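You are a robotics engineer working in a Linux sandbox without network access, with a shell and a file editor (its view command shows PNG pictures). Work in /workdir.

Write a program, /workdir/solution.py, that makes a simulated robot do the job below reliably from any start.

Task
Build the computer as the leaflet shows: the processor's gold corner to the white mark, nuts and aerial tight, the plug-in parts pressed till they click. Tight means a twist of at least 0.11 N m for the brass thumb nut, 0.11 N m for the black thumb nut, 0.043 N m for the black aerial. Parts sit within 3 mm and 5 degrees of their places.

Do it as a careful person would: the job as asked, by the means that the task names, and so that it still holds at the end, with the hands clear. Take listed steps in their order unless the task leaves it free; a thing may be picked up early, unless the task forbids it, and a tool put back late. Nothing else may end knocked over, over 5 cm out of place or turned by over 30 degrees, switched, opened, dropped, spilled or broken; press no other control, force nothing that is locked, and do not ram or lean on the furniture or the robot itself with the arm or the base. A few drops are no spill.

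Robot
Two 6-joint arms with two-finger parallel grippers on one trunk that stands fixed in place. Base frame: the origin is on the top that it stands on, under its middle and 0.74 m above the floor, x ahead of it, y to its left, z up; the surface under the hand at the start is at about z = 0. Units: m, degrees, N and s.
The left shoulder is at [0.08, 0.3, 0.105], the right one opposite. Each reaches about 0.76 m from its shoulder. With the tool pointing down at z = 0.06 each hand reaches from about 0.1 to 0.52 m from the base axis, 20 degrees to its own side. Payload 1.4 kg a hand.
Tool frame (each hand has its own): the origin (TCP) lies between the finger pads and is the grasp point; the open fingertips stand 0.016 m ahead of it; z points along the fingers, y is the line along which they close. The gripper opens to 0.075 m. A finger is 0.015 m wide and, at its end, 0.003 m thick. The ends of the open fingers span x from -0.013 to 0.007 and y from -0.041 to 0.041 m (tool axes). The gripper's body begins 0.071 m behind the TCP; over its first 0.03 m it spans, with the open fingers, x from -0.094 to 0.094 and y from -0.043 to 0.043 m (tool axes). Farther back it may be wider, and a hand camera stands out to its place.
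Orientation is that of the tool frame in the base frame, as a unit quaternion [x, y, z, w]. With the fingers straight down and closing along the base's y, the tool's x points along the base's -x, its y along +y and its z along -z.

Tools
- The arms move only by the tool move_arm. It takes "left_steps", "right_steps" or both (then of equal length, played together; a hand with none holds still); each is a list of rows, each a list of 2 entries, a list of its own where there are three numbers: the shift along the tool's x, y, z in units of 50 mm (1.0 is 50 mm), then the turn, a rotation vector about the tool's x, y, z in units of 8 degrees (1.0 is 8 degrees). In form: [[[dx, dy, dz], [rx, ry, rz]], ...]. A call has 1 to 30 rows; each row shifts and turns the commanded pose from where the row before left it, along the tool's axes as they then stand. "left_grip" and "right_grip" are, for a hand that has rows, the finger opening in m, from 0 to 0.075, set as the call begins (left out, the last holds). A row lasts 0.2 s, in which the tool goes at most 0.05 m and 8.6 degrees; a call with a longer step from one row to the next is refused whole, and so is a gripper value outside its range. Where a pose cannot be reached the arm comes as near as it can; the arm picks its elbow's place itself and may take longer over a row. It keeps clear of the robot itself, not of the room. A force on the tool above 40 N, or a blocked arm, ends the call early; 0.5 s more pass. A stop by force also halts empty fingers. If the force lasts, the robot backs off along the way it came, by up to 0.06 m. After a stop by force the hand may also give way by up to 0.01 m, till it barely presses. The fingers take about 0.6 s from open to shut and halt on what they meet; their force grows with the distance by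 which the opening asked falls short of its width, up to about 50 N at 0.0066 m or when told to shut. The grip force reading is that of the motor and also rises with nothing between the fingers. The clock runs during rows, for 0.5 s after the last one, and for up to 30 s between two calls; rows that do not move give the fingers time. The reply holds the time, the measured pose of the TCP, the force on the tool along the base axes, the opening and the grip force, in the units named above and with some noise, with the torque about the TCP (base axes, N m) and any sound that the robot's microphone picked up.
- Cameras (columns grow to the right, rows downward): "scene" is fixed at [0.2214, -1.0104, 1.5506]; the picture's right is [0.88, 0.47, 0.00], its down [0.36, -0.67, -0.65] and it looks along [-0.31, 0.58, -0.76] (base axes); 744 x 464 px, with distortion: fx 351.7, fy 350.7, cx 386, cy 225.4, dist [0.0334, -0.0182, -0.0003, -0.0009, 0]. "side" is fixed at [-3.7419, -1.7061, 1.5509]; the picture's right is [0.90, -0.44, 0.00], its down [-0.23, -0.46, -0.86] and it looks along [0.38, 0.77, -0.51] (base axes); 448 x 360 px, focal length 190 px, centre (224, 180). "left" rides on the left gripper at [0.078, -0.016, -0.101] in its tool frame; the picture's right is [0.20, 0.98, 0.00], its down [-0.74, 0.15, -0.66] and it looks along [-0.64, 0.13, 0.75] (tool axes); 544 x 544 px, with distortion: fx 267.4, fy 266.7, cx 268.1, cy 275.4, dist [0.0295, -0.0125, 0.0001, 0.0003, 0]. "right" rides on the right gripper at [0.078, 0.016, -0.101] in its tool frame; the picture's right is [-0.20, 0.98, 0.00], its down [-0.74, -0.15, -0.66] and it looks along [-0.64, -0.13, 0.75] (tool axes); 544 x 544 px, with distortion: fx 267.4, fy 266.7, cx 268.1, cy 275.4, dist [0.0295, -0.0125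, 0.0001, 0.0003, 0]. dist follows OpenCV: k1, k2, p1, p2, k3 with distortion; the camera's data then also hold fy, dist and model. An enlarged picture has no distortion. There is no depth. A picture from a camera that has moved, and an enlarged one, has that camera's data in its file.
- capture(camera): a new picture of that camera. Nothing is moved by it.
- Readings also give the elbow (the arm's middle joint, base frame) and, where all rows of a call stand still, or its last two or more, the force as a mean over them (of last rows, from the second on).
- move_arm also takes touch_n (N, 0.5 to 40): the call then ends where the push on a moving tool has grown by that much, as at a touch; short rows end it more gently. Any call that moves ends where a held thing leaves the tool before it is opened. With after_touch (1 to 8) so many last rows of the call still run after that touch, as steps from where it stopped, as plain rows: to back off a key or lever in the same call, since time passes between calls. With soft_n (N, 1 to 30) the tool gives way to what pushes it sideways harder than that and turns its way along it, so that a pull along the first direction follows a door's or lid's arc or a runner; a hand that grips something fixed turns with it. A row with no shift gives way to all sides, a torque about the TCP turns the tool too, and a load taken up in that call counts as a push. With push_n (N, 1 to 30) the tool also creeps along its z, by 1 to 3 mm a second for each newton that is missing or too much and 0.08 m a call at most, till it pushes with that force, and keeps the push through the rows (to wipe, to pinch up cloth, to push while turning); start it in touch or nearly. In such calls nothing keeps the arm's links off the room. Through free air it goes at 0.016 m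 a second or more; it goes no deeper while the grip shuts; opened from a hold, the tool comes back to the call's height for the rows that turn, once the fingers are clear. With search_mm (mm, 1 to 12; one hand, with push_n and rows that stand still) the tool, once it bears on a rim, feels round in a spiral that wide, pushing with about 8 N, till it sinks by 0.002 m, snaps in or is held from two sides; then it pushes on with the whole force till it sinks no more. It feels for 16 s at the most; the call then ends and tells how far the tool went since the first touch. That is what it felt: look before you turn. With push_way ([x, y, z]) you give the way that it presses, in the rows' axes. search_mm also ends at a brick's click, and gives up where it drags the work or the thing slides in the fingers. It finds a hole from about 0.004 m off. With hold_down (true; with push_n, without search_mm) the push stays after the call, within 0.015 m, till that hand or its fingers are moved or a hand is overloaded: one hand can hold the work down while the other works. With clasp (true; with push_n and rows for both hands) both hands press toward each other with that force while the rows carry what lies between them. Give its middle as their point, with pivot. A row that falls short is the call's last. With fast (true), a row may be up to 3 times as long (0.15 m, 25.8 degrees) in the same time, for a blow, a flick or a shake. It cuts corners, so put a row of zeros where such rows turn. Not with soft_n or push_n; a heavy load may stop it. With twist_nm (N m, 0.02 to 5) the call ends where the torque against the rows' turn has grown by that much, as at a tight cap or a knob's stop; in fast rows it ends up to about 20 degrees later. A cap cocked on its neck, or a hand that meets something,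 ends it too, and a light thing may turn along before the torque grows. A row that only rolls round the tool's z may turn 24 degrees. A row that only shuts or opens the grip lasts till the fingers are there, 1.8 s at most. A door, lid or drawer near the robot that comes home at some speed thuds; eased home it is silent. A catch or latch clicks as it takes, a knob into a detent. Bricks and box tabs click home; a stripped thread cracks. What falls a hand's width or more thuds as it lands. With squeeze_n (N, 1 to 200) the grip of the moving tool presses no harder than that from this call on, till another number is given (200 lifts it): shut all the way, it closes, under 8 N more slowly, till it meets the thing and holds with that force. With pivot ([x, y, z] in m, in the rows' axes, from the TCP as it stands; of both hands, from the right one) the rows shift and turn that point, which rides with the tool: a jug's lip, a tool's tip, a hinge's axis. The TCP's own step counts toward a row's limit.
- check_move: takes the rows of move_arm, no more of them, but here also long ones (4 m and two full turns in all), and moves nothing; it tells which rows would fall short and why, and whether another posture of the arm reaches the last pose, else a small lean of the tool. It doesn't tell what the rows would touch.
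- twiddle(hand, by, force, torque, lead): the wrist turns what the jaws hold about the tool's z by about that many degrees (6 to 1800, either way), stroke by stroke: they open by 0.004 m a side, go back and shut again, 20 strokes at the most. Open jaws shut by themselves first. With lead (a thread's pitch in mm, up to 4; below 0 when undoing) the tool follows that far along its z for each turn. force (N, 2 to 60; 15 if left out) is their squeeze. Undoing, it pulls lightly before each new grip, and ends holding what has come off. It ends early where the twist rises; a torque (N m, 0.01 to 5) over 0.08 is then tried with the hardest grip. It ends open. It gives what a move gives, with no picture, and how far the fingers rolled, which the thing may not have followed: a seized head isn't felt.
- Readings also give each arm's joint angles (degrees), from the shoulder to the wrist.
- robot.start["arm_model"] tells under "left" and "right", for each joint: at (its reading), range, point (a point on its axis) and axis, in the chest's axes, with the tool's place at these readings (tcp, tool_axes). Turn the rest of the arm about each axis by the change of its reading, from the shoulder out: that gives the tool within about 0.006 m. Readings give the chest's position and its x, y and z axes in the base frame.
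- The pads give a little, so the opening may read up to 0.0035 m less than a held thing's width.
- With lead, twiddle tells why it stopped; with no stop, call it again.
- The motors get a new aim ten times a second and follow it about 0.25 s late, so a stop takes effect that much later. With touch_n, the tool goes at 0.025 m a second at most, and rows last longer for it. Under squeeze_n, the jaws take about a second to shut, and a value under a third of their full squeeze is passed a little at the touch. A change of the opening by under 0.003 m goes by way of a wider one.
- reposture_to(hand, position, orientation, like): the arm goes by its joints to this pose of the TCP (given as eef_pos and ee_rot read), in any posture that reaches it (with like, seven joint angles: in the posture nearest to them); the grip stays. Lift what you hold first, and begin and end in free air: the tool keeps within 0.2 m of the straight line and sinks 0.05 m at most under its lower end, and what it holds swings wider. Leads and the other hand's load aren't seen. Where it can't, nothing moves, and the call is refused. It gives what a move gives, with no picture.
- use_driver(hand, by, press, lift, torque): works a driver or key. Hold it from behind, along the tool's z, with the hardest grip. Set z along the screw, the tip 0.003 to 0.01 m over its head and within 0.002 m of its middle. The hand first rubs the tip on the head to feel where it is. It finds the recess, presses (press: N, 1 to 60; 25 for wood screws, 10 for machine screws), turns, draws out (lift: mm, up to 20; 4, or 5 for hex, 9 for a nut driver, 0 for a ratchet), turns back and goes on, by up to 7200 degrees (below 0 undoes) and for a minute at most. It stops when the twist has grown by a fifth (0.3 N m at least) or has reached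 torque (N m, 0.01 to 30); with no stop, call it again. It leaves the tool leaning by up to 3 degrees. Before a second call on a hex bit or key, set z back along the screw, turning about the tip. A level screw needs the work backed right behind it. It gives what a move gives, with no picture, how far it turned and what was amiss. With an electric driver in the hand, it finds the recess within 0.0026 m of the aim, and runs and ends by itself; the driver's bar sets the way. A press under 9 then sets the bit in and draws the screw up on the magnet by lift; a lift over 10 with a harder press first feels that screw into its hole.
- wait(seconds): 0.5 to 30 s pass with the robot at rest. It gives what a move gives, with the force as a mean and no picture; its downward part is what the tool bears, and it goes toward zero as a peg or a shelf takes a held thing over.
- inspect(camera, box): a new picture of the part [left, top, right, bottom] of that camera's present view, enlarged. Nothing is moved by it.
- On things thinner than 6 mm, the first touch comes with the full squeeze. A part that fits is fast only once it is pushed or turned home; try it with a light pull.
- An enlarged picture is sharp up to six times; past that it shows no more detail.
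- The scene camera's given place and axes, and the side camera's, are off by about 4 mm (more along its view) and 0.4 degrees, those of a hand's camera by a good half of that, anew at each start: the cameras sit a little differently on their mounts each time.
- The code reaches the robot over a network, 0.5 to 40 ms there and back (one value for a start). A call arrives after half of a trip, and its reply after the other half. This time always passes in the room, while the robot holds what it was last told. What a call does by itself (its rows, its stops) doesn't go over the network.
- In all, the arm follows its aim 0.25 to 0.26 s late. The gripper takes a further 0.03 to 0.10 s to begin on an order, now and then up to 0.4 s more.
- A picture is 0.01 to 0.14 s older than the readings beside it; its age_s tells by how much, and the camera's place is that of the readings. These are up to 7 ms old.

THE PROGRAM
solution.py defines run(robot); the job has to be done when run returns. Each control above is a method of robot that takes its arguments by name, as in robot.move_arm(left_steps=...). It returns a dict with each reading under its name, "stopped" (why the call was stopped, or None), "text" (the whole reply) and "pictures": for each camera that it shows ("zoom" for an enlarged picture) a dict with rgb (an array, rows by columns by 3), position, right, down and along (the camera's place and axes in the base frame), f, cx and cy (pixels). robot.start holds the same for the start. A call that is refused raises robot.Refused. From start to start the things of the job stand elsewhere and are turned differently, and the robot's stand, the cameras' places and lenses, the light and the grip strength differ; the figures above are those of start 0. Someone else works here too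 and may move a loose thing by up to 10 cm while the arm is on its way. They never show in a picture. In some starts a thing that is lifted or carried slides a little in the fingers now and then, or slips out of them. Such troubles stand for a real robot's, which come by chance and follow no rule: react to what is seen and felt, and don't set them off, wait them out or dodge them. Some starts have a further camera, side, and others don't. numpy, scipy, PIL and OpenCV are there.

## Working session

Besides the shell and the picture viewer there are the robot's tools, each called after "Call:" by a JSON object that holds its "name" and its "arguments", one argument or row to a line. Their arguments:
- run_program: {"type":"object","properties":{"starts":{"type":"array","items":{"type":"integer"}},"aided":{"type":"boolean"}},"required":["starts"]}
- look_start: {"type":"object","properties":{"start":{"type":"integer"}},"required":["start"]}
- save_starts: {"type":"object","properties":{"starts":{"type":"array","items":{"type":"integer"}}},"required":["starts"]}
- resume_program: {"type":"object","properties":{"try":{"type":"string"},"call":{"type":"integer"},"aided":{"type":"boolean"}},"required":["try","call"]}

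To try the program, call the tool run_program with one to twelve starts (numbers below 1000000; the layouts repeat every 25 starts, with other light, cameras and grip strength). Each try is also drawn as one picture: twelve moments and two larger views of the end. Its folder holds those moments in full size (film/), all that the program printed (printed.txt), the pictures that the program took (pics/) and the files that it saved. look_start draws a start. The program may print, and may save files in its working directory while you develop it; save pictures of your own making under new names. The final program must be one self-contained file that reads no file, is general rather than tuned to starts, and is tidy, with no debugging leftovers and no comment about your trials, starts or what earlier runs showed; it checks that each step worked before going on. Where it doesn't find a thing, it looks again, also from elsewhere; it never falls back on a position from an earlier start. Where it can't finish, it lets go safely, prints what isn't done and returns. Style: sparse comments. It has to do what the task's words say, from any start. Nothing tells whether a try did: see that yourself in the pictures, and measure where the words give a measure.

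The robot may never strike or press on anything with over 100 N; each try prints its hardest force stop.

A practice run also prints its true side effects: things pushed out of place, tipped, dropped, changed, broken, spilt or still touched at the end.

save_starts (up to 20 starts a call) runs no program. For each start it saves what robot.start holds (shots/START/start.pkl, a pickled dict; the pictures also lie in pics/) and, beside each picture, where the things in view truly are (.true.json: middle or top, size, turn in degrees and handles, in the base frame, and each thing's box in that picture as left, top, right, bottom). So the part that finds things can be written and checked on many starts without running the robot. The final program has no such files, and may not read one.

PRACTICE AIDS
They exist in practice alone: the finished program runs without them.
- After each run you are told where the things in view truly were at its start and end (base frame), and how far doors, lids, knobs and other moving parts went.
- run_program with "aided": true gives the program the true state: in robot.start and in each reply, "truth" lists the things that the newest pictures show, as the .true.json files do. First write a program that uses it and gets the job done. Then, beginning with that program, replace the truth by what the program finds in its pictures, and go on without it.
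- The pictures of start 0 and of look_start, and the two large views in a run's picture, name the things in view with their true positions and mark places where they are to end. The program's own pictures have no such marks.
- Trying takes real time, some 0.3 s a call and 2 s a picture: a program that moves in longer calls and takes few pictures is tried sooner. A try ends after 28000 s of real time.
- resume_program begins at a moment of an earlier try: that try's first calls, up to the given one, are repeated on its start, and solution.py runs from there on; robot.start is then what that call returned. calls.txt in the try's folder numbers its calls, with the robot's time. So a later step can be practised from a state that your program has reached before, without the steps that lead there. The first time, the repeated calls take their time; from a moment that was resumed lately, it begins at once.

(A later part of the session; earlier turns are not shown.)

```bash
cd /workdir && ls && wc -l src/*.py dev/*.py
```

```text
dev
pics
py
runs
shots
solution.py
src
start0
tmp
   67 src/a_geo.py
   98 src/b_shape.py
   56 src/c_things.py
  127 src/d_vision.py
  115 src/e_chain.py
   32 src/f_arm.py
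    4 dev/_e.py
   30 dev/base0.py
  109 dev/base1.py
   34 dev/errfit.py
   40 dev/errfit2.py
   50 dev/errfit3.py
   29 dev/g_board.py
   30 dev/g_finger.py
   26 dev/g_frame.py
   36 dev/g_parts.py
   33 dev/g_stand.py
   30 dev/kin0.py
   35 dev/logger.py
   18 dev/mont.py
   17 dev/obs.py
    9 dev/t1.py
   18 dev/t2.py
   12 dev/t3.py
   11 dev/t4.py
  140 dev/u.py
 1206 total
```

```bash
cd /workdir && cat src/a_geo.py src/b_shape.py src/c_things.py
```

```text
"""Builds the spare PC of the leaflet with two arms, guided by the hand cameras."""
import cv2
import numpy as np
from scipy.spatial.transform import Rotation

MM = 0.001
DEG = np.pi / 180
UP = np.array([0.0, 0.0, 1.0])
DOWN = np.diag([-1.0, 1.0, -1.0])


# ---------------------------------------------------------------- poses

def rot(vector):
    return cv2.Rodrigues(np.asarray(vector, float))[0]


def rotvec(matrix):
    return Rotation.from_matrix(matrix[:3, :3]).as_rotvec()


def pose(position=(0, 0, 0), rotation=None):
    result = np.eye(4)
    result[:3, 3] = position
    if rotation is not None:
        result[:3, :3] = rotation
    return result


def at(x=0.0, y=0.0, z=0.0, yaw=0.0):
    """A pose from millimetres and degrees."""
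    return pose(np.array([x, y, z]) * MM, rot(UP * yaw * DEG))


def inv(t):
    return pose(-t[:3, :3].T @ t[:3, 3], t[:3, :3].T)


def apply(t, points):
    return np.asarray(points) @ t[:3, :3].T + t[:3, 3]


def nudged(t, twist):
    """The pose t, shifted and turned in its own axes."""
    return t @ pose(twist[:3], rot(twist[3:]))


def twist_between(a, b):
    step = inv(a) @ b
    return np.r_[step[:3, 3], rotvec(step)]


def yaw_of(t):
    return np.arctan2(-t[0, 1], t[1, 1]) / DEG


def wrap(angle, period=360.0):
    return (angle + period / 2) % period - period / 2


def unit(v):
    return v / np.maximum(np.linalg.norm(v, axis=-1, keepdims=True), 1e-12)


def spread(x, y, z, roll, pitch, yaw):
    """The information matrix of a pose known to so many millimetres and degrees."""
    return np.diag(np.r_[np.array([x, y, z]) * MM, np.array([roll, pitch, yaw]) * DEG] ** -2.0)


# ---------------------------------------------------------------- shapes

class Shape:
    """Edges and solids of a rigid thing, given in millimetres in its own frame."""

    def __init__(self, spacing=2.0):
        self.spacing = spacing
        self.points = np.zeros((0, 3))
        self.tangents = np.zeros((0, 3))
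        self.radii = np.zeros(0)
        self.boxes = []
        self.rods = []

    def add(self, points, tangents, radii=0.0):
        self.points = np.vstack([self.points, points * MM])
        self.tangents = np.vstack([self.tangents, np.broadcast_to(unit(tangents), points.shape)])
        self.radii = np.r_[self.radii, np.broadcast_to(radii, len(points)) * MM]
        return self

    def fractions(self, length):
        count = max(2, int(length / self.spacing + 0.37))
        return (np.arange(count) + 0.5) / count

    def line(self, a, b):
        a, b = np.array(a, float), np.array(b, float)
        return self.add(a + np.outer(self.fractions(np.linalg.norm(b - a)), b - a), b - a)

    def loop(self, corners):
        for a, b in zip(corners, corners[1:] + corners[:1]):
            self.line(a, b)
        return self

    def rect(self, x, y, dx, dy, z):
        return self.loop([(x + i * dx / 2, y + j * dy / 2, z) for i, j in ((-1, -1), (1, -1), (1, 1), (-1, 1))])

    def circle(self, x, y, radius, z):
        angle = 2 * np.pi * self.fractions(max(2 * np.pi * radius, 12 * self.spacing))
        c, s = np.cos(angle), np.sin(angle)
        return self.add(np.c_[x + radius * c, y + radius * s, z + 0 * c], np.c_[-s, c, 0 * c])

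    def solid(self, x, y, dx, dy, z0, z1):
        self.boxes.append(np.array([[x - dx / 2, y - dy / 2, z0], [x + dx / 2, y + dy / 2, z1]]) * MM)
        return self

    def cage(self, x, y, dx, dy, z0, z1):
        self.rect(x, y, dx, dy, z0).rect(x, y, dx, dy, z1)
        if z1 - z0 > 3:
            for cx in (x - dx / 2, x + dx / 2):
                for cy in (y - dy / 2, y + dy / 2):
                    self.line((cx, cy, z0), (cx, cy, z1))
        return self

    def box(self, *extent):
        return self.cage(*extent).solid(*extent)

    def well(self, x, y, dx, dy, wall, z0, z1):
        """Four walls round an opening of dx by dy."""
        self.cage(x, y, dx + 2 * wall, dy + 2 * wall, z0, z1).rect(x, y, dx, dy, z1)
        for side in (-0.5, 0.5):
            self.solid(x + side * (dx + wall), y, wall, dy + 2 * wall, z0, z1)
            self.solid(x, y + side * (dy + wall), dx + 2 * wall, wall, z0, z1)
        return self

    def flanks(self, x, y, r0, r1, z0, z1):
        part = self.fractions(z1 - z0)
        for side in (-1, 1):
            self.add(np.c_[x + 0 * part, y + 0 * part, z0 + (z1 - z0) * part], UP, side * (r0 + (r1 - r0) * part))
        self.rods.append(np.array([x, y, min(r0, r1), z0, z1]) * MM)
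        return self

    def rod(self, x, y, radius, z0, z1):
        return self.flanks(x, y, radius, radius, z0, z1).circle(x, y, radius, z0).circle(x, y, radius, z1)

    def edges(self, eye):
        """Edge points as seen from eye, where the flanks of round things are outlines."""
        flat = (eye - self.points) * [1, 1, 0]
        toward = unit(flat)
        sine = np.clip(self.radii / np.maximum(np.linalg.norm(flat, axis=1), 1e-9), -1, 1)[:, None]
        return self.points + self.radii[:, None] * (toward * sine + np.cross(UP, toward) * np.sqrt(1 - sine ** 2))

    def hides(self, eye, points, margin):
        """Which points lie behind the solids, these being grown by margin."""
        ray = points - eye
        ray[np.abs(ray) < 1e-9] = 1e-9
        hidden = np.zeros(len(points), bool)
        for low, high in self.boxes:
            a, b = (low - margin - eye) / ray, (high + margin - eye) / ray
            hidden |= np.minimum(a, b).max(1).clip(0) < np.minimum(np.maximum(a, b).min(1), 1)
        length = (ray[:, :2] ** 2).sum(1)
        for x, y, radius, z0, z1 in self.rods:
            start = eye[:2] - (x, y)
            middle = -(ray[:, :2] @ start) / length
            half = np.sqrt(np.maximum(middle ** 2 - (start @ start - (radius + margin) ** 2) / length, 0))
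            a, b = (z0 - margin - eye[2]) / ray[:, 2], (z1 + margin - eye[2]) / ray[:, 2]
            hidden |= np.maximum(middle - half, np.minimum(a, b)).clip(0) < np.minimum(middle + half, np.maximum(a, b)).clip(None, 1)
        return hidden


# ---------------------------------------------------------------- the things

def finger_shape(opening):
    """The outline of the fingers as their own camera sees it, in the tool frame."""
    shape = Shape(1.5)
    for side in (-1, 1):
        for chain in (((6.8, 2.67, 15.25), (7.33, 7.32, -13), (8.4, 19.44, -45)),
                      ((6.8, 0.25, 15.25), (-5.96, 0.25, 14.9), (-26.74, 0.25, -13), (-43.1, 1.73, -30))):
            corners = [(x, side * (opening / MM / 2 + y), z) for x, y, z in chain]
            for a, b in zip(corners, corners[1:]):
                shape.line(a, b)
    return shape


def finger_blocks(opening):
    """Convex pieces of both fingers, each as its eight corners in the tool frame."""
    sections = ((15.5, -6, 7, 2.8), (-13, -27, 7.5, 7.5), (-45, -58, 9, 20), (-70, -82, 10, 30))
    rings = [[np.array([(x, side * (opening / MM / 2 + y), z) for x in (back, front) for y in (0, thick)]) * MM
              for z, back, front, thick in sections] for side in (-1, 1)]
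    return [np.vstack(pair) for ring in rings for pair in zip(ring, ring[1:])]


BOARD_HOLES = ((-77, 77), (77, -77), (77, 77), (-60, -77))


def frame_shape():
    shape = Shape(3).rect(0, 0, 200, 300, 4).solid(0, 0, 199, 299, 0, 3.7)
    for x in (-80, -42):
        shape.well(x, -98, 13.3, 73.8, 1.45, 4, 27.3)
    shape.cage(42, -98, 100.6, 60.6, 4, 14.5)
    for side in (-1, 1):
        shape.solid(42 + side * 49.3, -98, 2, 60.6, 4, 14.5).solid(42, -98 + side * 29.3, 100.6, 2, 4, 14.5)
    shape.spacing = 1.5
    for (x, y), top in zip(BOARD_HOLES, (30, 30, 20, 20)):
        shape.rod(x, y + 55, 4.3, 4, 13.5).flanks(x, y + 55, 1.9, 1.9, 13.5, top)
    return shape


def board_shape():
    shape = Shape(2.5).rect(0, 0, 170, 170, 0).solid(0, 0, 170, 170, -1.6, 0)
    for x, y in BOARD_HOLES:
        shape.circle(x, y, 2.75, 0)
    for x, y, dx, dy in ((-40, 71, 12, 12), (-18, 71, 14, 8), (-50, -12, 10, 10), (30, -12, 16, 8), (0, -73, 40, 8)):
        shape.rect(x, y, dx + 0.5, dy + 0.5, 0.6)
    shape.loop([(-34.2, 62.2, 0), (-19.7, 62.2, 0), (-34.2, 47.7, 0)])
    shape.box(0, 28, 43.8, 43.8, 0, 5.3).rect(0, 28, 32.3, 32.3, 5.4)
    for x in (-43, 43):
        shape.rod(x, 28, 3.4, 0, 37).flanks(x, 28, 1.9, 1.9, 37, 52)
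    for y in (-30, -55):
        shape.box(3.2, y, 138, 8.4, 0, 6)
    shape.box(-76, 8, 8.35, 46.8, 0, 9.15).box(72, 16, 23.7, 61.4, 0, 23.5).box(72, 30, 11.2, 18.7, 23.5, 32.8)
    for k in range(5):
        shape.circle(4 + 9 * k, 74, 2.73, 7.5)
    return shape.flanks(72, -2, 2.75, 2.75, 27, 33)
```

```bash
cd /workdir && cat src/d_vision.py src/e_chain.py src/f_arm.py dev/logger.py
```

```text
# ---------------------------------------------------------------- vision

class View:
    """One picture, freed of distortion, with the camera's pose."""

    def __init__(self, picture, camera):
        self.camera = camera
        self.focal = np.array([picture["f"], picture.get("fy", picture["f"])], float)
        self.centre = np.array([picture["cx"], picture["cy"]], float)
        self.rgb = np.ascontiguousarray(picture["rgb"])
        if "dist" in picture:
            matrix = np.array([[self.focal[0], 0, self.centre[0]], [0, self.focal[1], self.centre[1]], [0, 0, 1]])
            maps = cv2.initUndistortRectifyMap(matrix, np.asarray(picture["dist"], float), None, matrix,
                                               self.rgb.shape[1::-1], cv2.CV_32FC1)
            self.rgb = cv2.remap(self.rgb, *maps, cv2.INTER_CUBIC, borderMode=cv2.BORDER_REPLICATE)
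        self.image = cv2.GaussianBlur(self.rgb.astype(np.float32), (0, 0), 0.7)
        self.clear = np.zeros(self.rgb.shape[:2], np.uint8)
        self.clear[4:-4, 4:-4] = 1

    def mask_hand(self, mount, opening):
        hand = np.zeros_like(self.clear)
        for block in finger_blocks(opening):
            cv2.fillConvexPoly(hand, cv2.convexHull(self.pixels(apply(inv(mount), block)).astype(np.int32)), 1)
        hand[max(0, int(self.centre[1] + 0.36 * self.focal[1])):] = 1
        size = 2 * int(3 + self.focal[0] / 200) + 1
        self.clear[cv2.dilate(hand, cv2.getStructuringElement(cv2.MORPH_ELLIPSE, (size, size))) > 0] = 0

    def pixels(self, local):
        return local[..., :2] / np.maximum(local[..., 2:], 0.005) * self.focal + self.centre

    def project(self, points):
        return self.pixels(apply(inv(self.camera), points))

    def shows(self, pixels):
        x = np.clip(pixels[..., 0], 0, self.clear.shape[1] - 1).astype(int)
        y = np.clip(pixels[..., 1], 0, self.clear.shape[0] - 1).astype(int)
        return self.clear[y, x] > 0

    def on_level(self, pixels, height):
        """Where the pixels' rays meet a level plane."""
        pixels = np.atleast_2d(pixels)
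        rays = np.c_[(pixels - self.centre) / self.focal, np.ones(len(pixels))] @ self.camera[:3, :3].T
        return self.camera[:3, 3] + rays * (height - self.camera[2, 3]) / np.minimum(rays[:, 2:], -1e-3)

    def outline(self, shape, place, others=()):
        """The shape's edge points that are in sight, with their tangents, in its own frame."""
        eye = (inv(place) @ self.camera)[:3, 3]
        points = shape.edges(eye)
        keep = np.flatnonzero(self.shows(self.project(apply(place, points))))
        keep = keep[~shape.hides(eye, points[keep], -0.04 * MM)]
        for other, other_place in others:
            into = inv(other_place) @ place
            keep = keep[~other.hides(apply(into, eye), apply(into, points[keep]), 0.4 * MM)]
        return points[keep], shape.tangents[keep]

    def normals(self, place, points, tangents):
        pixels = self.project(apply(place, points))
        along = unit(self.project(apply(place, points + tangents * 1e-4)) - pixels)
        return pixels, along[:, ::-1] * [-1, 1]

    def steps(self, pixels, normals, reach, count=5):
        """The strongest steps in colour along each normal: their offsets and weights."""
        offsets = np.arange(-reach - 2, reach + 3)
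        grid = pixels[:, None] + offsets[:, None] * normals[:, None]
        along = (normals[:, ::-1] * [-1, 1])[:, None]
        profile = sum(cv2.remap(self.image, (grid + k * along).astype(np.float32), None, cv2.INTER_LINEAR,
                                borderMode=cv2.BORDER_REPLICATE) for k in (-3, -1.5, 0, 1.5, 3)) / 5
        slope = np.linalg.norm(profile[:, 2:] - profile[:, :-2], axis=2)
        before, here, after = slope[:, :-2], slope[:, 1:-1], slope[:, 2:]
        contrast = here / (6 + 0.05 * profile[:, 2:-2].mean(2))
        weight = np.where((here > before) & (here >= after), np.clip(contrast - 0.6, 0, None), 0)
        weight = weight / (weight + 1) * here / (cv2.dilate(here, np.ones((1, 7))) + 1e-6)
        where = offsets[2:-2] + 0.5 * (before - after) / np.minimum(before + after - 2 * here, -1e-6)
        best = np.argsort(-weight, axis=1)[:, :count]
        weight = np.take_along_axis(weight, best, 1)
        return np.where(weight > 0, np.take_along_axis(where, best, 1), 0), weight

    def jacobian(self, place, points, normals):
        """How the edge points move along their normals as the thing is nudged."""
        into = inv(self.camera) @ place
        local = apply(into, points)
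        flat = normals * self.focal / local[:, 2:]
        pull = np.c_[flat, -(flat * local[:, :2]).sum(1) / local[:, 2]] @ into[:3, :3]
        return np.c_[pull, np.cross(points, pull)]


class Fit:
    """A fitted pose, its information matrix, and the share and number of edge points that were found."""

    def __init__(self, place, info, share, count):
        self.place, self.info, self.share, self.count = place, info, share, count


def match(offsets, weights, moved, width):
    """Each edge point's likely offset among its candidates, and the trust in it."""
    likely = weights * np.exp(-0.5 * ((offsets - moved[:, None]) / width[:, None]) ** 2)
    total = likely.sum(1)
    return (likely * offsets).sum(1) / (total + 1e-12), total / (total + 0.15)


def fit_edges(views, shape, place, prior, reach, others=(), anchor=None):
    """Moves a shape from place onto the edges in the views, looking up to reach (mm) aside."""
    anchor = place if anchor is None else anchor
    result = Fit(place, np.zeros((6, 6)), 0.0, 0)
    for scale in (1.0, 0.4, 0.0):
        parts = []
        for view in views:
            points, tangents = view.outline(shape, place, others)
            if len(points) > 3:
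                pixels, normals = view.normals(place, points, tangents)
                depth = np.median(apply(inv(view.camera) @ place, points)[:, 2])
                span = float(np.clip(scale * reach * MM * view.focal[0] / depth, 2.5, 60))
                parts.append((*view.steps(pixels, normals, int(span) + 2), view.jacobian(place, points, normals),
                              np.full(len(points), span / 2)))
        if not parts:
            return Fit(place, np.zeros((6, 6)), 0.0, 0)
        offsets, weights, jacobian, widest = (np.concatenate(part) for part in zip(*parts))
        back, twist = twist_between(place, anchor), np.zeros(6)
        for shrink in 0.85 ** np.arange(10):
            aim, trust = match(offsets, weights, jacobian @ twist, np.maximum(widest * shrink, 0.8))
            info = (jacobian.T * trust) @ jacobian / 1.5 ** 2
            twist = np.linalg.solve(info + prior, jacobian.T @ (trust * aim) / 1.5 ** 2 + prior @ back)
        place = nudged(place, twist)
        result = Fit(place, info, float(np.mean(trust > 0.4)), int(np.sum(trust > 0.4)))
    return result


# ---------------------------------------------------------------- kinematics

MOVING_JOINTS = [0, 1, 3, 4, 5, 6]


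class Chain:
    """One arm's joints, as the robot describes them."""

    def __init__(self, model, chest):
        self.home = np.array(model["at"])[MOVING_JOINTS] * DEG
        self.limits = np.array(model["range"])[MOVING_JOINTS] * DEG
        self.points = np.array(model["point"])[MOVING_JOINTS] + chest
        self.axes = unit(np.array(model["axis"])[MOVING_JOINTS])
        self.tool = pose(np.array(model["tcp"]) + chest, Rotation.from_matrix(np.array(model["tool_axes"]).T).as_matrix())

    def links(self, joints):
        """The tool's pose, and each joint's axis and point."""
        moved, axes, points = np.eye(4), [], []
        for axis, point, angle in zip(self.axes, self.points, joints - self.home):
            axes.append(moved[:3, :3] @ axis)
            points.append(apply(moved, point))
            turn = rot(axis * angle)
            moved = moved @ pose(point - turn @ point, turn)
        return moved @ self.tool, np.array(axes), np.array(points)

    def forward(self, joints):
        return self.links(joints)[0]

    def jacobian(self, joints):
        tool, axes, points = self.links(joints)
        return np.vstack([np.cross(axes, tool[:3, 3] - points).T, axes.T])

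    def inverse(self, target, seed=None):
        joints = self.home.copy() if seed is None else seed.copy()
        for _ in range(60):
            tool, axes, points = self.links(joints)
            error = np.r_[target[:3, 3] - tool[:3, 3], cv2.Rodrigues(target[:3, :3] @ tool[:3, :3].T)[0].ravel()]
            if np.abs(error).max() < 2e-5:
                return joints
            jacobian = np.vstack([np.cross(axes, tool[:3, 3] - points).T, axes.T])
            step = jacobian.T @ np.linalg.solve(jacobian @ jacobian.T + 1e-6 * np.eye(6), error)
            joints = joints + step * min(1, 0.3 / np.abs(step).max())
        return None


class Calibration:
    """Learns from sights of still things how the true tool pose differs from the motors' readings."""

    DOUBT = np.r_[np.array([0.5, 0.5, 0.5, 1.8, 1.8, 1.8, 0.3, 0.3, 0.1, 0.2, 0.2]) * DEG, np.full(3, 1.5 * MM)]
    SAG = np.r_[np.array([0, 0.4, 0.3, -0.6, 0, 0, 0, -1.0, 0, 0, 0]) * DEG, np.zeros(3)]
    PLAY = np.linalg.inv(spread(0.5, 0.5, 0.5, 0.17, 0.17, 0.17))

    def __init__(self, chain):
        self.chain = chain
        self.errors = self.SAG.copy()
        self.base = self.base_for(self.errors)
        self.marks = {}
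        self.sights = []

    def base_for(self, errors):
        tilt = rot(errors[6:9])
        at_home = self.chain.forward(self.chain.home + errors[:6])[:3, 3]
        return pose(self.chain.tool[:3, 3] - tilt @ at_home + errors[11:], tilt)

    def flange(self):
        return pose(rotation=rot([*self.errors[9:11], 0]))

    def tool(self, joints):
        return self.base @ self.chain.forward(joints + self.errors[:6]) @ self.flange()

    def joints(self, tool, seed=None):
        found = self.chain.inverse(inv(self.base) @ tool @ inv(self.flange()), seed)
        return None if found is None else found - self.errors[:6]

    def add(self, name, place, prior, joints, seen, info):
        """Takes in that the thing near place was seen at this pose in the tool frame."""
        self.marks.setdefault(name, [place, place, prior])
        self.sights.append((name, joints, seen, np.linalg.inv(info + spread(20, 20, 20, 5, 5, 5))))
        for _ in range(2):
            self.improve()

    def improve(self):
        count, names = len(self.errors), list(self.marks)
        normal, pull = np.zeros((count + 6 * len(names),) * 2), np.zeros(count + 6 * len(names))
        normal[:count, :count] = np.diag(self.DOUBT ** -2)
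        pull[:count] = (self.SAG - self.errors) / self.DOUBT ** 2
        spans = {name: slice(count + 6 * k, count + 6 * k + 6) for k, name in enumerate(names)}
        for name, (place, anchor, prior) in self.marks.items():
            normal[spans[name], spans[name]] = prior
            pull[spans[name]] = prior @ twist_between(place, anchor)
        at_home = self.chain.jacobian(self.chain.home)[:3]
        for name, joints, seen, doubt in self.sights:
            place, tool = self.marks[name][0], self.tool(joints)
            measured = place @ inv(seen)
            miss = np.r_[measured[:3, 3] - tool[:3, 3], rotvec(measured[:3, :3] @ tool[:3, :3].T)]
            carried = np.block([[place[:3, :3], np.cross(place[:3, :3].T, tool[:3, 3] - place[:3, 3]).T],
                                [np.zeros((3, 3)), place[:3, :3]]])
            slope = np.zeros((6, len(pull)))
            slope[:, :6] = self.chain.jacobian(joints)
            slope[:3, :6] -= at_home
            slope[:, 6:9] = np.vstack([np.cross(np.eye(3), tool[:3, 3] - self.chain.tool[:3, 3]).T, np.eye(3)])
            slope[3:, 9:11] = tool[:3, :2]
            slope[:3, 11:count] = np.eye(3)
            slope[:, spans[name]] = -carried
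            weight = np.linalg.inv(carried @ doubt @ carried.T + self.PLAY)
            weight /= 1 + miss @ weight @ miss / 100
            normal += slope.T @ weight @ slope
            pull += slope.T @ weight @ miss
        step = np.linalg.solve(normal, pull)
        self.errors = self.errors + step[:count]
        self.base = self.base_for(self.errors)
        for name, mark in self.marks.items():
            mark[0] = nudged(mark[0], step[spans[name]])


# ---------------------------------------------------------------- arms

class Trouble(Exception):
    """A step did not go as it should."""


class Arm:
    def __init__(self, robot, side):
        self.robot, self.side = robot, side
        self.chain = Chain(robot.start["arm_model"][side], np.array(robot.start["chest position"]))
        self.joints = self.chain.home.copy()
        self.absorb(robot.start)
        self.command = self.joints.copy()

    def absorb(self, reply):
        self.reply = reply
        self.reading = pose(reply[f"{self.side}_eef_pos"], Rotation.from_quat(reply[f"{self.side}_ee_rot"]).as_matrix())
        self.joints = self.chain.inverse(self.reading, np.array(reply[f"{self.side}_joint angles"])[MOVING_JOINTS] * DEG)
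        self.opening = reply[f"{self.side}_opening"]

    def send(self, path, grip=None, **options):
        """Plays commanded joint angles, one set a row."""
        poses = [self.chain.forward(joints) for joints in [self.command, *path]]
        steps = [twist_between(a, b) for a, b in zip(poses, poses[1:])]
        rows = [[(step[:3] / 0.05).tolist(), (step[3:] / DEG / 8).tolist()] for step in steps]
        if grip is not None:
            options[f"{self.side}_grip"] = float(np.clip(grip * MM, 0, 0.075))
        for first in range(0, len(rows), 30):
            self.absorb(self.robot.move_arm(**{f"{self.side}_steps": rows[first:first + 30]}, **options))
        self.command = path[-1]


import pickle as _pickle, time as _time, traceback as _tb
_LOGF = [None]; _CALL = [0]
def note(*a):
    if _LOGF[0] is None: _LOGF[0] = open('log.txt', 'a')
    print(f'[{_CALL[0]}]', *[np.round(x, 2).tolist() if isinstance(x, (np.ndarray, float)) else x for x in a], file=_LOGF[0], flush=True)
def keep(tag, **k):
    with open('keep.pkl', 'ab') as f: _pickle.dump(dict(tag=tag, call=_CALL[0], **k), f)
def tw(t): return np.r_[t[:3] / MM, t[3:] / DEG].round(2)
def tp(t): return tw(np.r_[t[:3, 3], rotvec(t)])
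class _Proxy:
    def __init__(s, robot):
        s._r = robot; s.start = robot.start; s.Refused = robot.Refused; s._f = open('calls.pkl', 'wb'); s._put('start', {}, robot.start)
    def _put(s, name, kw, o):
        o = dict(o)
        if 'pictures' in o: o['pictures'] = {k: {a: b for a, b in v.items() if a != 'rgb'} for k, v in o['pictures'].items()}
        _pickle.dump((_CALL[0], name, kw, o), s._f); s._f.flush()
    def __getattr__(s, name):
        def call(**kw):
            _CALL[0] += 1
            try: o = getattr(s._r, name)(**kw)
            except s.Refused as e:
                note('REFUSED', name, str(e)); s._put(name, kw, {'refused': str(e)}); raise
            s._put(name, kw, o)
            extra = [l for l in o['text'].split('\n') if l and not l.startswith(('t:', 'left_', 'right_', 'chest', 'left joints', 'right joints'))]
            if name not in ('capture', 'inspect') and (extra or o.get('stopped')): note('>>', name, o.get('t'), o.get('stopped'), ' | '.join(extra))
            return o
        return call
_run = run
def run(robot):
    t0 = _time.process_time()
    try: _run(_Proxy(robot))
    except Exception: note(_tb.format_exc()); print(_tb.format_exc()[-600:])
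    print('calls', _CALL[0], 'cpu', round(_time.process_time() - t0))
```

```bash
cd /workdir && cat dev/u.py && cat dev/g_parts.py dev/g_stand.py
```

```text
import pickle,cv2,numpy as np,glob
def load(run):
    L=pickle.load(open(glob.glob(f'/workdir/runs/{run}*/log.pkl')[0],'rb'))
    for e in L:
        if 'png' in e: e['cam']['rgb']=cv2.imdecode(e['png'],1)[...,::-1].copy()
    return L
def show(ims,out='a',cols=3,labels=None,scale=1,gamma=1):
    h=max(i.shape[0] for i in ims);w=max(i.shape[1] for i in ims);cols=min(cols,len(ims))
    W=np.zeros((h*((len(ims)+cols-1)//cols),w*cols,3),np.uint8)
    for k,i in enumerate(ims):
        i=np.ascontiguousarray(i).copy()
        if i.ndim==2: i=np.dstack([i]*3).copy()
        if gamma!=1: i=(255*(i/255.)**gamma).astype(np.uint8)
        if labels is not None: cv2.putText(i,str(labels[k]),(3,14),0,0.5,(255,255,0),1)
        W[h*(k//cols):h*(k//cols)+i.shape[0],w*(k%cols):w*(k%cols)+i.shape[1]]=i
    if scale!=1: W=cv2.resize(W,None,fx=scale,fy=scale,interpolation=cv2.INTER_AREA if scale<1 else cv2.INTER_CUBIC)
    cv2.imwrite(f'/workdir/tmp/{out}.png',W[...,::-1])
for _f in sorted(glob.glob('/workdir/src/[a-y]_*.py')): exec(compile(open(_f).read(),_f,'exec'))
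np.set_printoptions(suppress=True,linewidth=200,precision=3)
def camT(c): return pose(c['position'],Rotation.from_matrix(np.array([c['right'],c['down'],c['along']]).T).as_matrix())
def V(e): return View(e['cam'],camT(e['cam']))
def draw(v,items,k=1,gamma=.8,crop=None):
    im=cv2.resize((255*(v.rgb/255.)**gamma).astype(np.uint8),None,fx=k,fy=k,interpolation=cv2.INTER_CUBIC)
    for n,(s,p) in enumerate(items):
        pts,_=v.outline(s,p,[it for m,it in enumerate(items) if m!=n])
        for x,y in (v.project(apply(p,pts))+.5)*k-.5:
            cv2.circle(im,(int(x*16),int(y*16)),10,[(255,0,0),(255,0,255),(0,255,0),(255,255,0),(0,255,255)][n%5],-1,cv2.LINE_AA,4)
    return im
def rectify(v,place,z,x0,x1,y0,y1,k=6,grid=10,axes='xy',gamma=.7):
    a,b=np.meshgrid(np.arange(x0,x1,1/k),np.arange(y1,y0,-1/k))
    P={'xy':np.dstack([a,b,z+0*a]),'xz':np.dstack([a,z+0*a,b]),'yz':np.dstack([z+0*a,a,b])}[axes]
    px=v.project(apply(place,P*MM)).astype(np.float32)
    im=cv2.remap((255*(v.rgb/255.)**gamma).astype(np.uint8),px,None,cv2.INTER_CUBIC); o=im.copy()
    for x in range(int(np.ceil(x0/grid)*grid),int(x1),grid): cv2.line(o,(int((x-x0)*k),0),(int((x-x0)*k),9999),(255,255,0),1)
    for y in range(int(np.ceil(y0/grid)*grid),int(y1),grid): cv2.line(o,(0,int((y1-y)*k)),(9999,int((y1-y)*k)),(255,255,0),1)
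    im=cv2.addWeighted(im,.7,o,.3,0)
    for x in range(int(np.ceil(x0/grid)*grid),int(x1),grid): cv2.putText(im,str(x),(int((x-x0)*k)+1,im.shape[0]-3),0,.4,(255,0,0),1)
    for y in range(int(np.ceil(y0/grid)*grid),int(y1),grid): cv2.putText(im,str(y),(1,int((y1-y)*k)-2),0,.4,(255,0,0),1)
    return im
def truth(e,name,n=0):
    t=[t for t in e['truth'] if t['name']==name][n]
    return at(t['centre'][0]*1000,t['centre'][1]*1000,t['foot_top_z'][0]*1000,t['yaw']+90)
def tw(t): return np.r_[t[:3]/MM,t[3:]/DEG].round(2)
def tri(obs):
    A=np.zeros((3,3));b=np.zeros(3);rs=[]
    for v,place,px in obs:
        c=inv(place)@v.camera; r=unit(c[:3,:3]@np.r_[(np.array(px)-v.centre)/v.focal,1]); M=np.eye(3)-np.outer(r,r);A+=M;b+=M@c[:3,3];rs.append((M,c[:3,3]))
    p=np.linalg.solve(A,b); return (p/MM).round(1),np.round([np.linalg.norm(M@(p-c))/MM for M,c in rs],1)
def visible(v,shape,place,others=()):
    eye=(inv(place)@v.camera)[:3,3]; points=shape.edges(eye)
    keep=np.flatnonzero(v.shows(v.project(apply(place,points))))
    keep=keep[~shape.hides(eye,points[keep],-0.04*MM)]
    for other,op in others:
        into=inv(op)@place; keep=keep[~other.hides(apply(into,eye),apply(into,points[keep]),0.4*MM)]
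    return keep,eye
def bundle(make,par,groups,fixed=(),reaches=(2,1.2,.8,.5,.3,0,0),sig=2.0,arg=False,quiet=False):
    """groups: dicts with views, place, anchor, prior, others(optional, relative to place)"""
    names=[k for k in par if k not in fixed]; p0=dict(par); n=len(names)
    for reach in reaches:
        cache={}
        def shapes(v):
            key=getattr(v,'arg',None) if arg else None
            if key not in cache:
                mk=(lambda p:make(p,key)) if arg else make
                cache[key]=(mk(par),[mk({**par,k:par[k]+1e-5}) for k in names])
            return cache[key]
        data=[]
        for g in groups:
            parts=[]
            for v in g['views']:
                S,D=shapes(v)
                keep,eye=visible(v,S,g['place'],g.get('others',()))
                if len(keep)<3: continue
                pts=S.edges(eye)[keep]; px,nr=v.normals(g['place'],pts,S.tangents[keep])
                depth=np.median(apply(inv(v.camera)@g['place'],pts)[:,2]); span=float(np.clip(reach*MM*v.focal[0]/depth,2.5,60))
                J=v.jacobian(g['place'],pts,nr)
                G=np.array([((d.edges(eye)[keep]-pts)/1e-5*J[:,:3]).sum(1) for d in D]).T
                parts.append((*v.steps(px,nr,int(span)+2),J,G,np.full(len(pts),span/2)))
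            data.append([np.concatenate(x) for x in zip(*parts)])
        dp=np.zeros(n); tws=[np.zeros(6) for g in groups]
        for shrink in .85**np.arange(8):
            H=np.eye(n)/sig**2; b=np.array([p0[k]-par[k] for k in names])/sig**2; st=[]
            for g,(off,w,J,G,wd),t in zip(groups,data,tws):
                aim,tr=match(off,w,J@t+G@dp,np.maximum(wd*shrink,.8)); g['share']=np.mean(tr>.4); g['rms']=np.sqrt(np.sum(tr*(aim-J@t-G@dp)**2)/tr.sum()); tr=tr/1.5**2
                A=(J.T*tr)@J+g['prior']; g['info']=A; a=J.T@(tr*aim)+g['prior']@twist_between(g['place'],g['anchor']); B=(J.T*tr)@G
                Ai=np.linalg.inv(A); H+=(G.T*tr)@G-B.T@Ai@B; b+=G.T@(tr*aim)-B.T@Ai@a; st.append((Ai,a,B))
            dp=np.linalg.solve(H,b); tws=[Ai@(a-B@dp) for Ai,a,B in st]
        for k,d in zip(names,dp): par[k]+=d
        for g,t in zip(groups,tws): g['place']=nudged(g['place'],t)
    sd=np.sqrt(np.diag(np.linalg.inv(H)))
    if not quiet:
        print(', '.join(f'{k}={par[k]:.2f}'+(f'(±{s:.1f})' if s>.15 else '') for k,s in zip(names,sd)))
        print('share',np.round([g['share'] for g in groups],2)[:30],'rms',np.round(np.mean([g['rms'] for g in groups]),2))
    return par
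NOM={s:pose([.0782,-k*.0162,-.1003],Rotation.from_matrix(np.array([[k*.2028,.9792,0],[-.7385,k*.1527,-.6566],[-.643,k*.1336,.7542]]).T).as_matrix()) for s,k in (('left',1),('right',-1))}
def loadv(run):
    L=load(run); M=dict(NOM)
    for side in M:
        es=[e for e in L if e['tag']=='finger' and e['side']==side]
        if es: M[side]=inv(fit_edges([View(es[3]['cam'],np.eye(4))],finger_shape(es[3]['opening']),inv(NOM[side]),spread(2,2,2,.25,.25,.25),7).place)
    for e in L:
        e['v']=V(e); e['mount']=M[e['side']]; e['v'].mask_hand(M[e['side']],e['opening'])
    return L
def find(L,name,n=0):
    out={}
    for e in L:
        for t in e['truth']:
            if t['name']==name: out[tuple(t['centre'])]=at(t['centre'][0]*1000,t['centre'][1]*1000,t['foot_top_z'][0]*1000,t['yaw']+90)
    return list(out.values())[n] if n is not None else list(out.values())
def pairs(L,tag):
    es=[e for e in L if e['tag']==tag]
    return [(a,b) for a,b in zip(es[::2],es[1::2])]
def stream(path):
    out=[]
    with open(path,'rb') as f:
        while True:
            try: out.append(pickle.load(f))
            except EOFError: return out
def rundir(run): return sorted(glob.glob(f'/workdir/runs/{run}'))[-1]
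def calls(run): return stream(rundir(run)+'/calls.pkl')
def kept(run): return stream(rundir(run)+'/keep.pkl')
def loadc(run):
    L=loadv(run); obs=[o for o in pickle.load(open('/workdir/tmp/obs.pkl','rb')) if o['run']==run]
    s=pickle.load(open(f"/workdir/shots/{run.split('start')[1]}/start.pkl",'rb'))
    for side in NOM:
        cal=Calibration(Chain(s['arm_model'][side],np.array([0,0,.105])))
        for o in obs:
            if o['side']==side: cal.add(o['tag'],o['P']@at(z=3*(o['tag']=='frame')),spread(1,1,1,.1,.1,.3),cal.chain.inverse(o['tool']),o['mount']@o['rel'],o['info'])
        for e in L:
            if e['side']==side: e['tool']=cal.tool(cal.chain.inverse(pose(e['p'],e['R']))); e['v'].camera=e['tool']@e['mount']; e['cal']=cal
    return L
def groups_for(tag,name,S,runs=(1,4,20),n=0,off=np.eye(4),prior=(2,2,1.5,.25,.25,2)):
    G=[]
    for r in runs:
        L=loadc(f'008_start{r}')
        for a,b in pairs(L,tag):
            P=min(find(L,name,None),key=lambda P:np.linalg.norm(b['v'].project(P[:3,3])-272))@off
            f=fit_edges([b['v']],S,P,spread(*prior),4)
            G.append(dict(views=[b['v']],place=f.place,anchor=P,prior=spread(*prior)))
    return G
from u import *
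def P(p): return type('P',(),p)
def cpu(p):
    g=P(p); s=Shape(1)
    s.rect(0,0,38,38,g.s).solid(0,0,38,38,0,g.s).rect(0,0,g.w,g.w,4).solid(0,0,g.w,g.w,0,4)
    s.loop([(-g.c,g.c,4),(-g.c+g.l,g.c,4),(-g.c,g.c-g.l,4)])
    s.rect(0,0,56,56,g.pz).rect(0,0,56,56,-16).solid(0,0,56,56,-16,g.pz)
    return s
def fan(p):
    g=P(p); s=Shape(1.5)
    s.box(0,0,g.w,g.w,0,15).circle(0,0,g.R,15).circle(0,0,g.hub,15.01)
    for x in (-1,1):
        for y in (-1,1): s.circle(x*g.h,y*g.h,g.r,15)
    return s
def sink(p):
    g=P(p); s=Shape(1.5)
    s.box(0,0,g.w,g.l,0,g.h)
    for x in (-1,1):
        s.box(x*(53+g.w/2)/2,0,53-g.w/2,g.e,g.e0,g.e1).circle(x*g.hx,0,g.hr,g.e1)
        for y in (-1,1): s.flanks(x*g.px,y*g.px,g.pr,g.pr,32,37)
    return s
def psu(p):
    g=P(p); s=Shape(2)
    s.box(0,0,g.w,g.l,0,g.h).rect(g.lx,0,g.lw,g.ll,45)
    for k in (-.3,.3): s.circle(g.cx,0,g.R+k,45)
    return s
def nut(p):
    g=P(p); s=Shape(.7)
    s.rod(0,0,g.r,g.z0,15).circle(0,0,g.h,15)
    return s
if __name__=='__main__':
  ims=[]
  for tag,make,par in (('processor',cpu,dict(s=1.5,w=36,c=17.5,l=14,pz=-8)),('cooling fan',fan,dict(w=56,R=26.5,hub=11,h=24,r=2.3)),('heat sink',sink,dict(w=56,l=56,h=30,e=20,e0=29,e1=31,hx=43,hr=3,px=24,pr=1.7)),('power supply',psu,dict(w=94.5,l=54.5,h=44.5,lx=-27,lw=29,ll=44,cx=19,R=23)),('brass thumb nut',nut,dict(r=10,z0=0,h=2.1)),('black thumb nut',nut,dict(r=10,z0=0,h=2.1))):
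    G=groups_for(tag,tag,make(par)); print(tag); bundle(make,par,G,reaches=(3,2,1.2,.8,.5,.3,0,0)); print(np.mean([tw(twist_between(g['anchor'],g['place'])) for g in G],0),np.std([tw(twist_between(g['anchor'],g['place'])) for g in G],0))
    ims.append(draw(G[1]['views'][0],[(make(par),G[1]['place'])])[::-1,::-1])
  show(ims)
from g_parts import *
def stand(p):
    g=P(p); s=Shape(2.5)
    s.rect(0,0,170,170,8).solid(0,0,170,170,0,8)
    for y in (66,30):
        s.well(0,y,g.ml,g.mw,g.wall,8,g.mh); s.box(0,y,g.rl,g.rw,14,g.rh)
    for x in (24,66):
        s.well(x,-38,g.dw,g.dl,g.wall,8,g.dh); s.box(x,-38,g.Dw,g.Dl,8,g.Dh)
        X=x-g.Dw/2; s.loop([(X,-38-g.lw,g.l0),(X,-38+g.lw,g.l0),(X,-38+g.lw,g.l2),(X,-38-g.lw,g.l2)]).line((X,-38-g.lw,g.l1),(X,-38+g.lw,g.l1))
    s.well(-64,-12,g.uw,g.ul,g.wall,8,g.uh).box(-64,-12,g.Uw,g.Ul,g.U0,g.U1)
    s.well(g.cx,g.cy,g.cw,g.cl,g.wall,8,g.ch)
    s.spacing=1.5
    s.rod(-64,-62,g.ar,g.a0,g.a1).flanks(-64,-62,g.ar0,g.ar1,g.a1,103)
    return s
par=dict(ml=135,mw=8,wall=4,mh=22,rl=129,rw=7,rh=42,dw=11,dl=71.5,dh=26,Dw=10,Dl=70,Dh=108,lw=27,l0=49,l1=79,l2=99,uw=6,ul=13.5,uh=17,Uw=7.4,Ul=17.4,U0=19,U1=59.7,cx=-18,cy=-37,cw=3,cl=42,ch=18,ar=7,a0=8,a1=23,ar0=6.6,ar1=3.8)
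def card(p):
    g=P(p); s=Shape(2)
    s.box(0,g.y,1.6,g.l,g.z0,g.z1)
    s.box(-.8-g.hw/2,g.hy,g.hw,g.hl,g.h0,g.h1)
    s.box(-.8-g.pw/2,g.py,g.pw,g.pl,g.p0,g.p1).box(-.8-g.pw/2,g.py,g.pw,g.pl,g.p2,g.p3)
    return s
cpar=dict(y=0,l=90,z0=12,z1=62,hw=7,hy=-2,hl=34,h0=25,h1=58,pw=13,py=37,pl=20,p0=21,p1=37,p2=41,p3=57)
if __name__=='__main__':
    G=groups_for('stand','parts stand',stand(par),prior=(3,3,3,.6,.6,1)); CP=at(-18,-37.5,8)@pose(rotation=rot([0,3*DEG,0]))
    for g in G: g['others']=[(card(cpar),g['place']@CP)]
    bundle(stand,par,G,reaches=(3,2,1.2,.8,.5,.3,0,0),sig=1); print(np.mean([tw(twist_between(g['anchor'],g['place'])) for g in G],0),np.std([tw(twist_between(g['anchor'],g['place'])) for g in G],0))
    # card: one pose for all views, in the stand's frame
    Vs=[]
    for g in G: v=g['views'][0]; v.camera=inv(g['place'])@v.camera; Vs.append(v)
    best=max((fit_edges(Vs,card(cpar),at(x,-37.5,8)@pose(rotation=rot([0,t*DEG,0])),spread(2,1,.3,.3,2,1),4,[(stand(par),np.eye(4))]) for x in (-20,-16) for t in (-3,3)),key=lambda f:f.share); print(best.share,tw(twist_between(np.eye(4),best.place)))
    C=[dict(views=Vs,place=best.place,anchor=best.place,prior=spread(2,.1,.1,.3,2,1),others=[(stand(par),np.eye(4))])]
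    bundle(card,cpar,C,reaches=(3,3,2,2,1.2,.8,.5,.3,0,0)); print(tw(twist_between(np.eye(4),C[0]['place'])))
    show([draw(Vs[i],[(stand(par),np.eye(4)),(card(cpar),C[0]['place'])],k=1.5)[::-1,::-1] for i in (-3,-2)])
```

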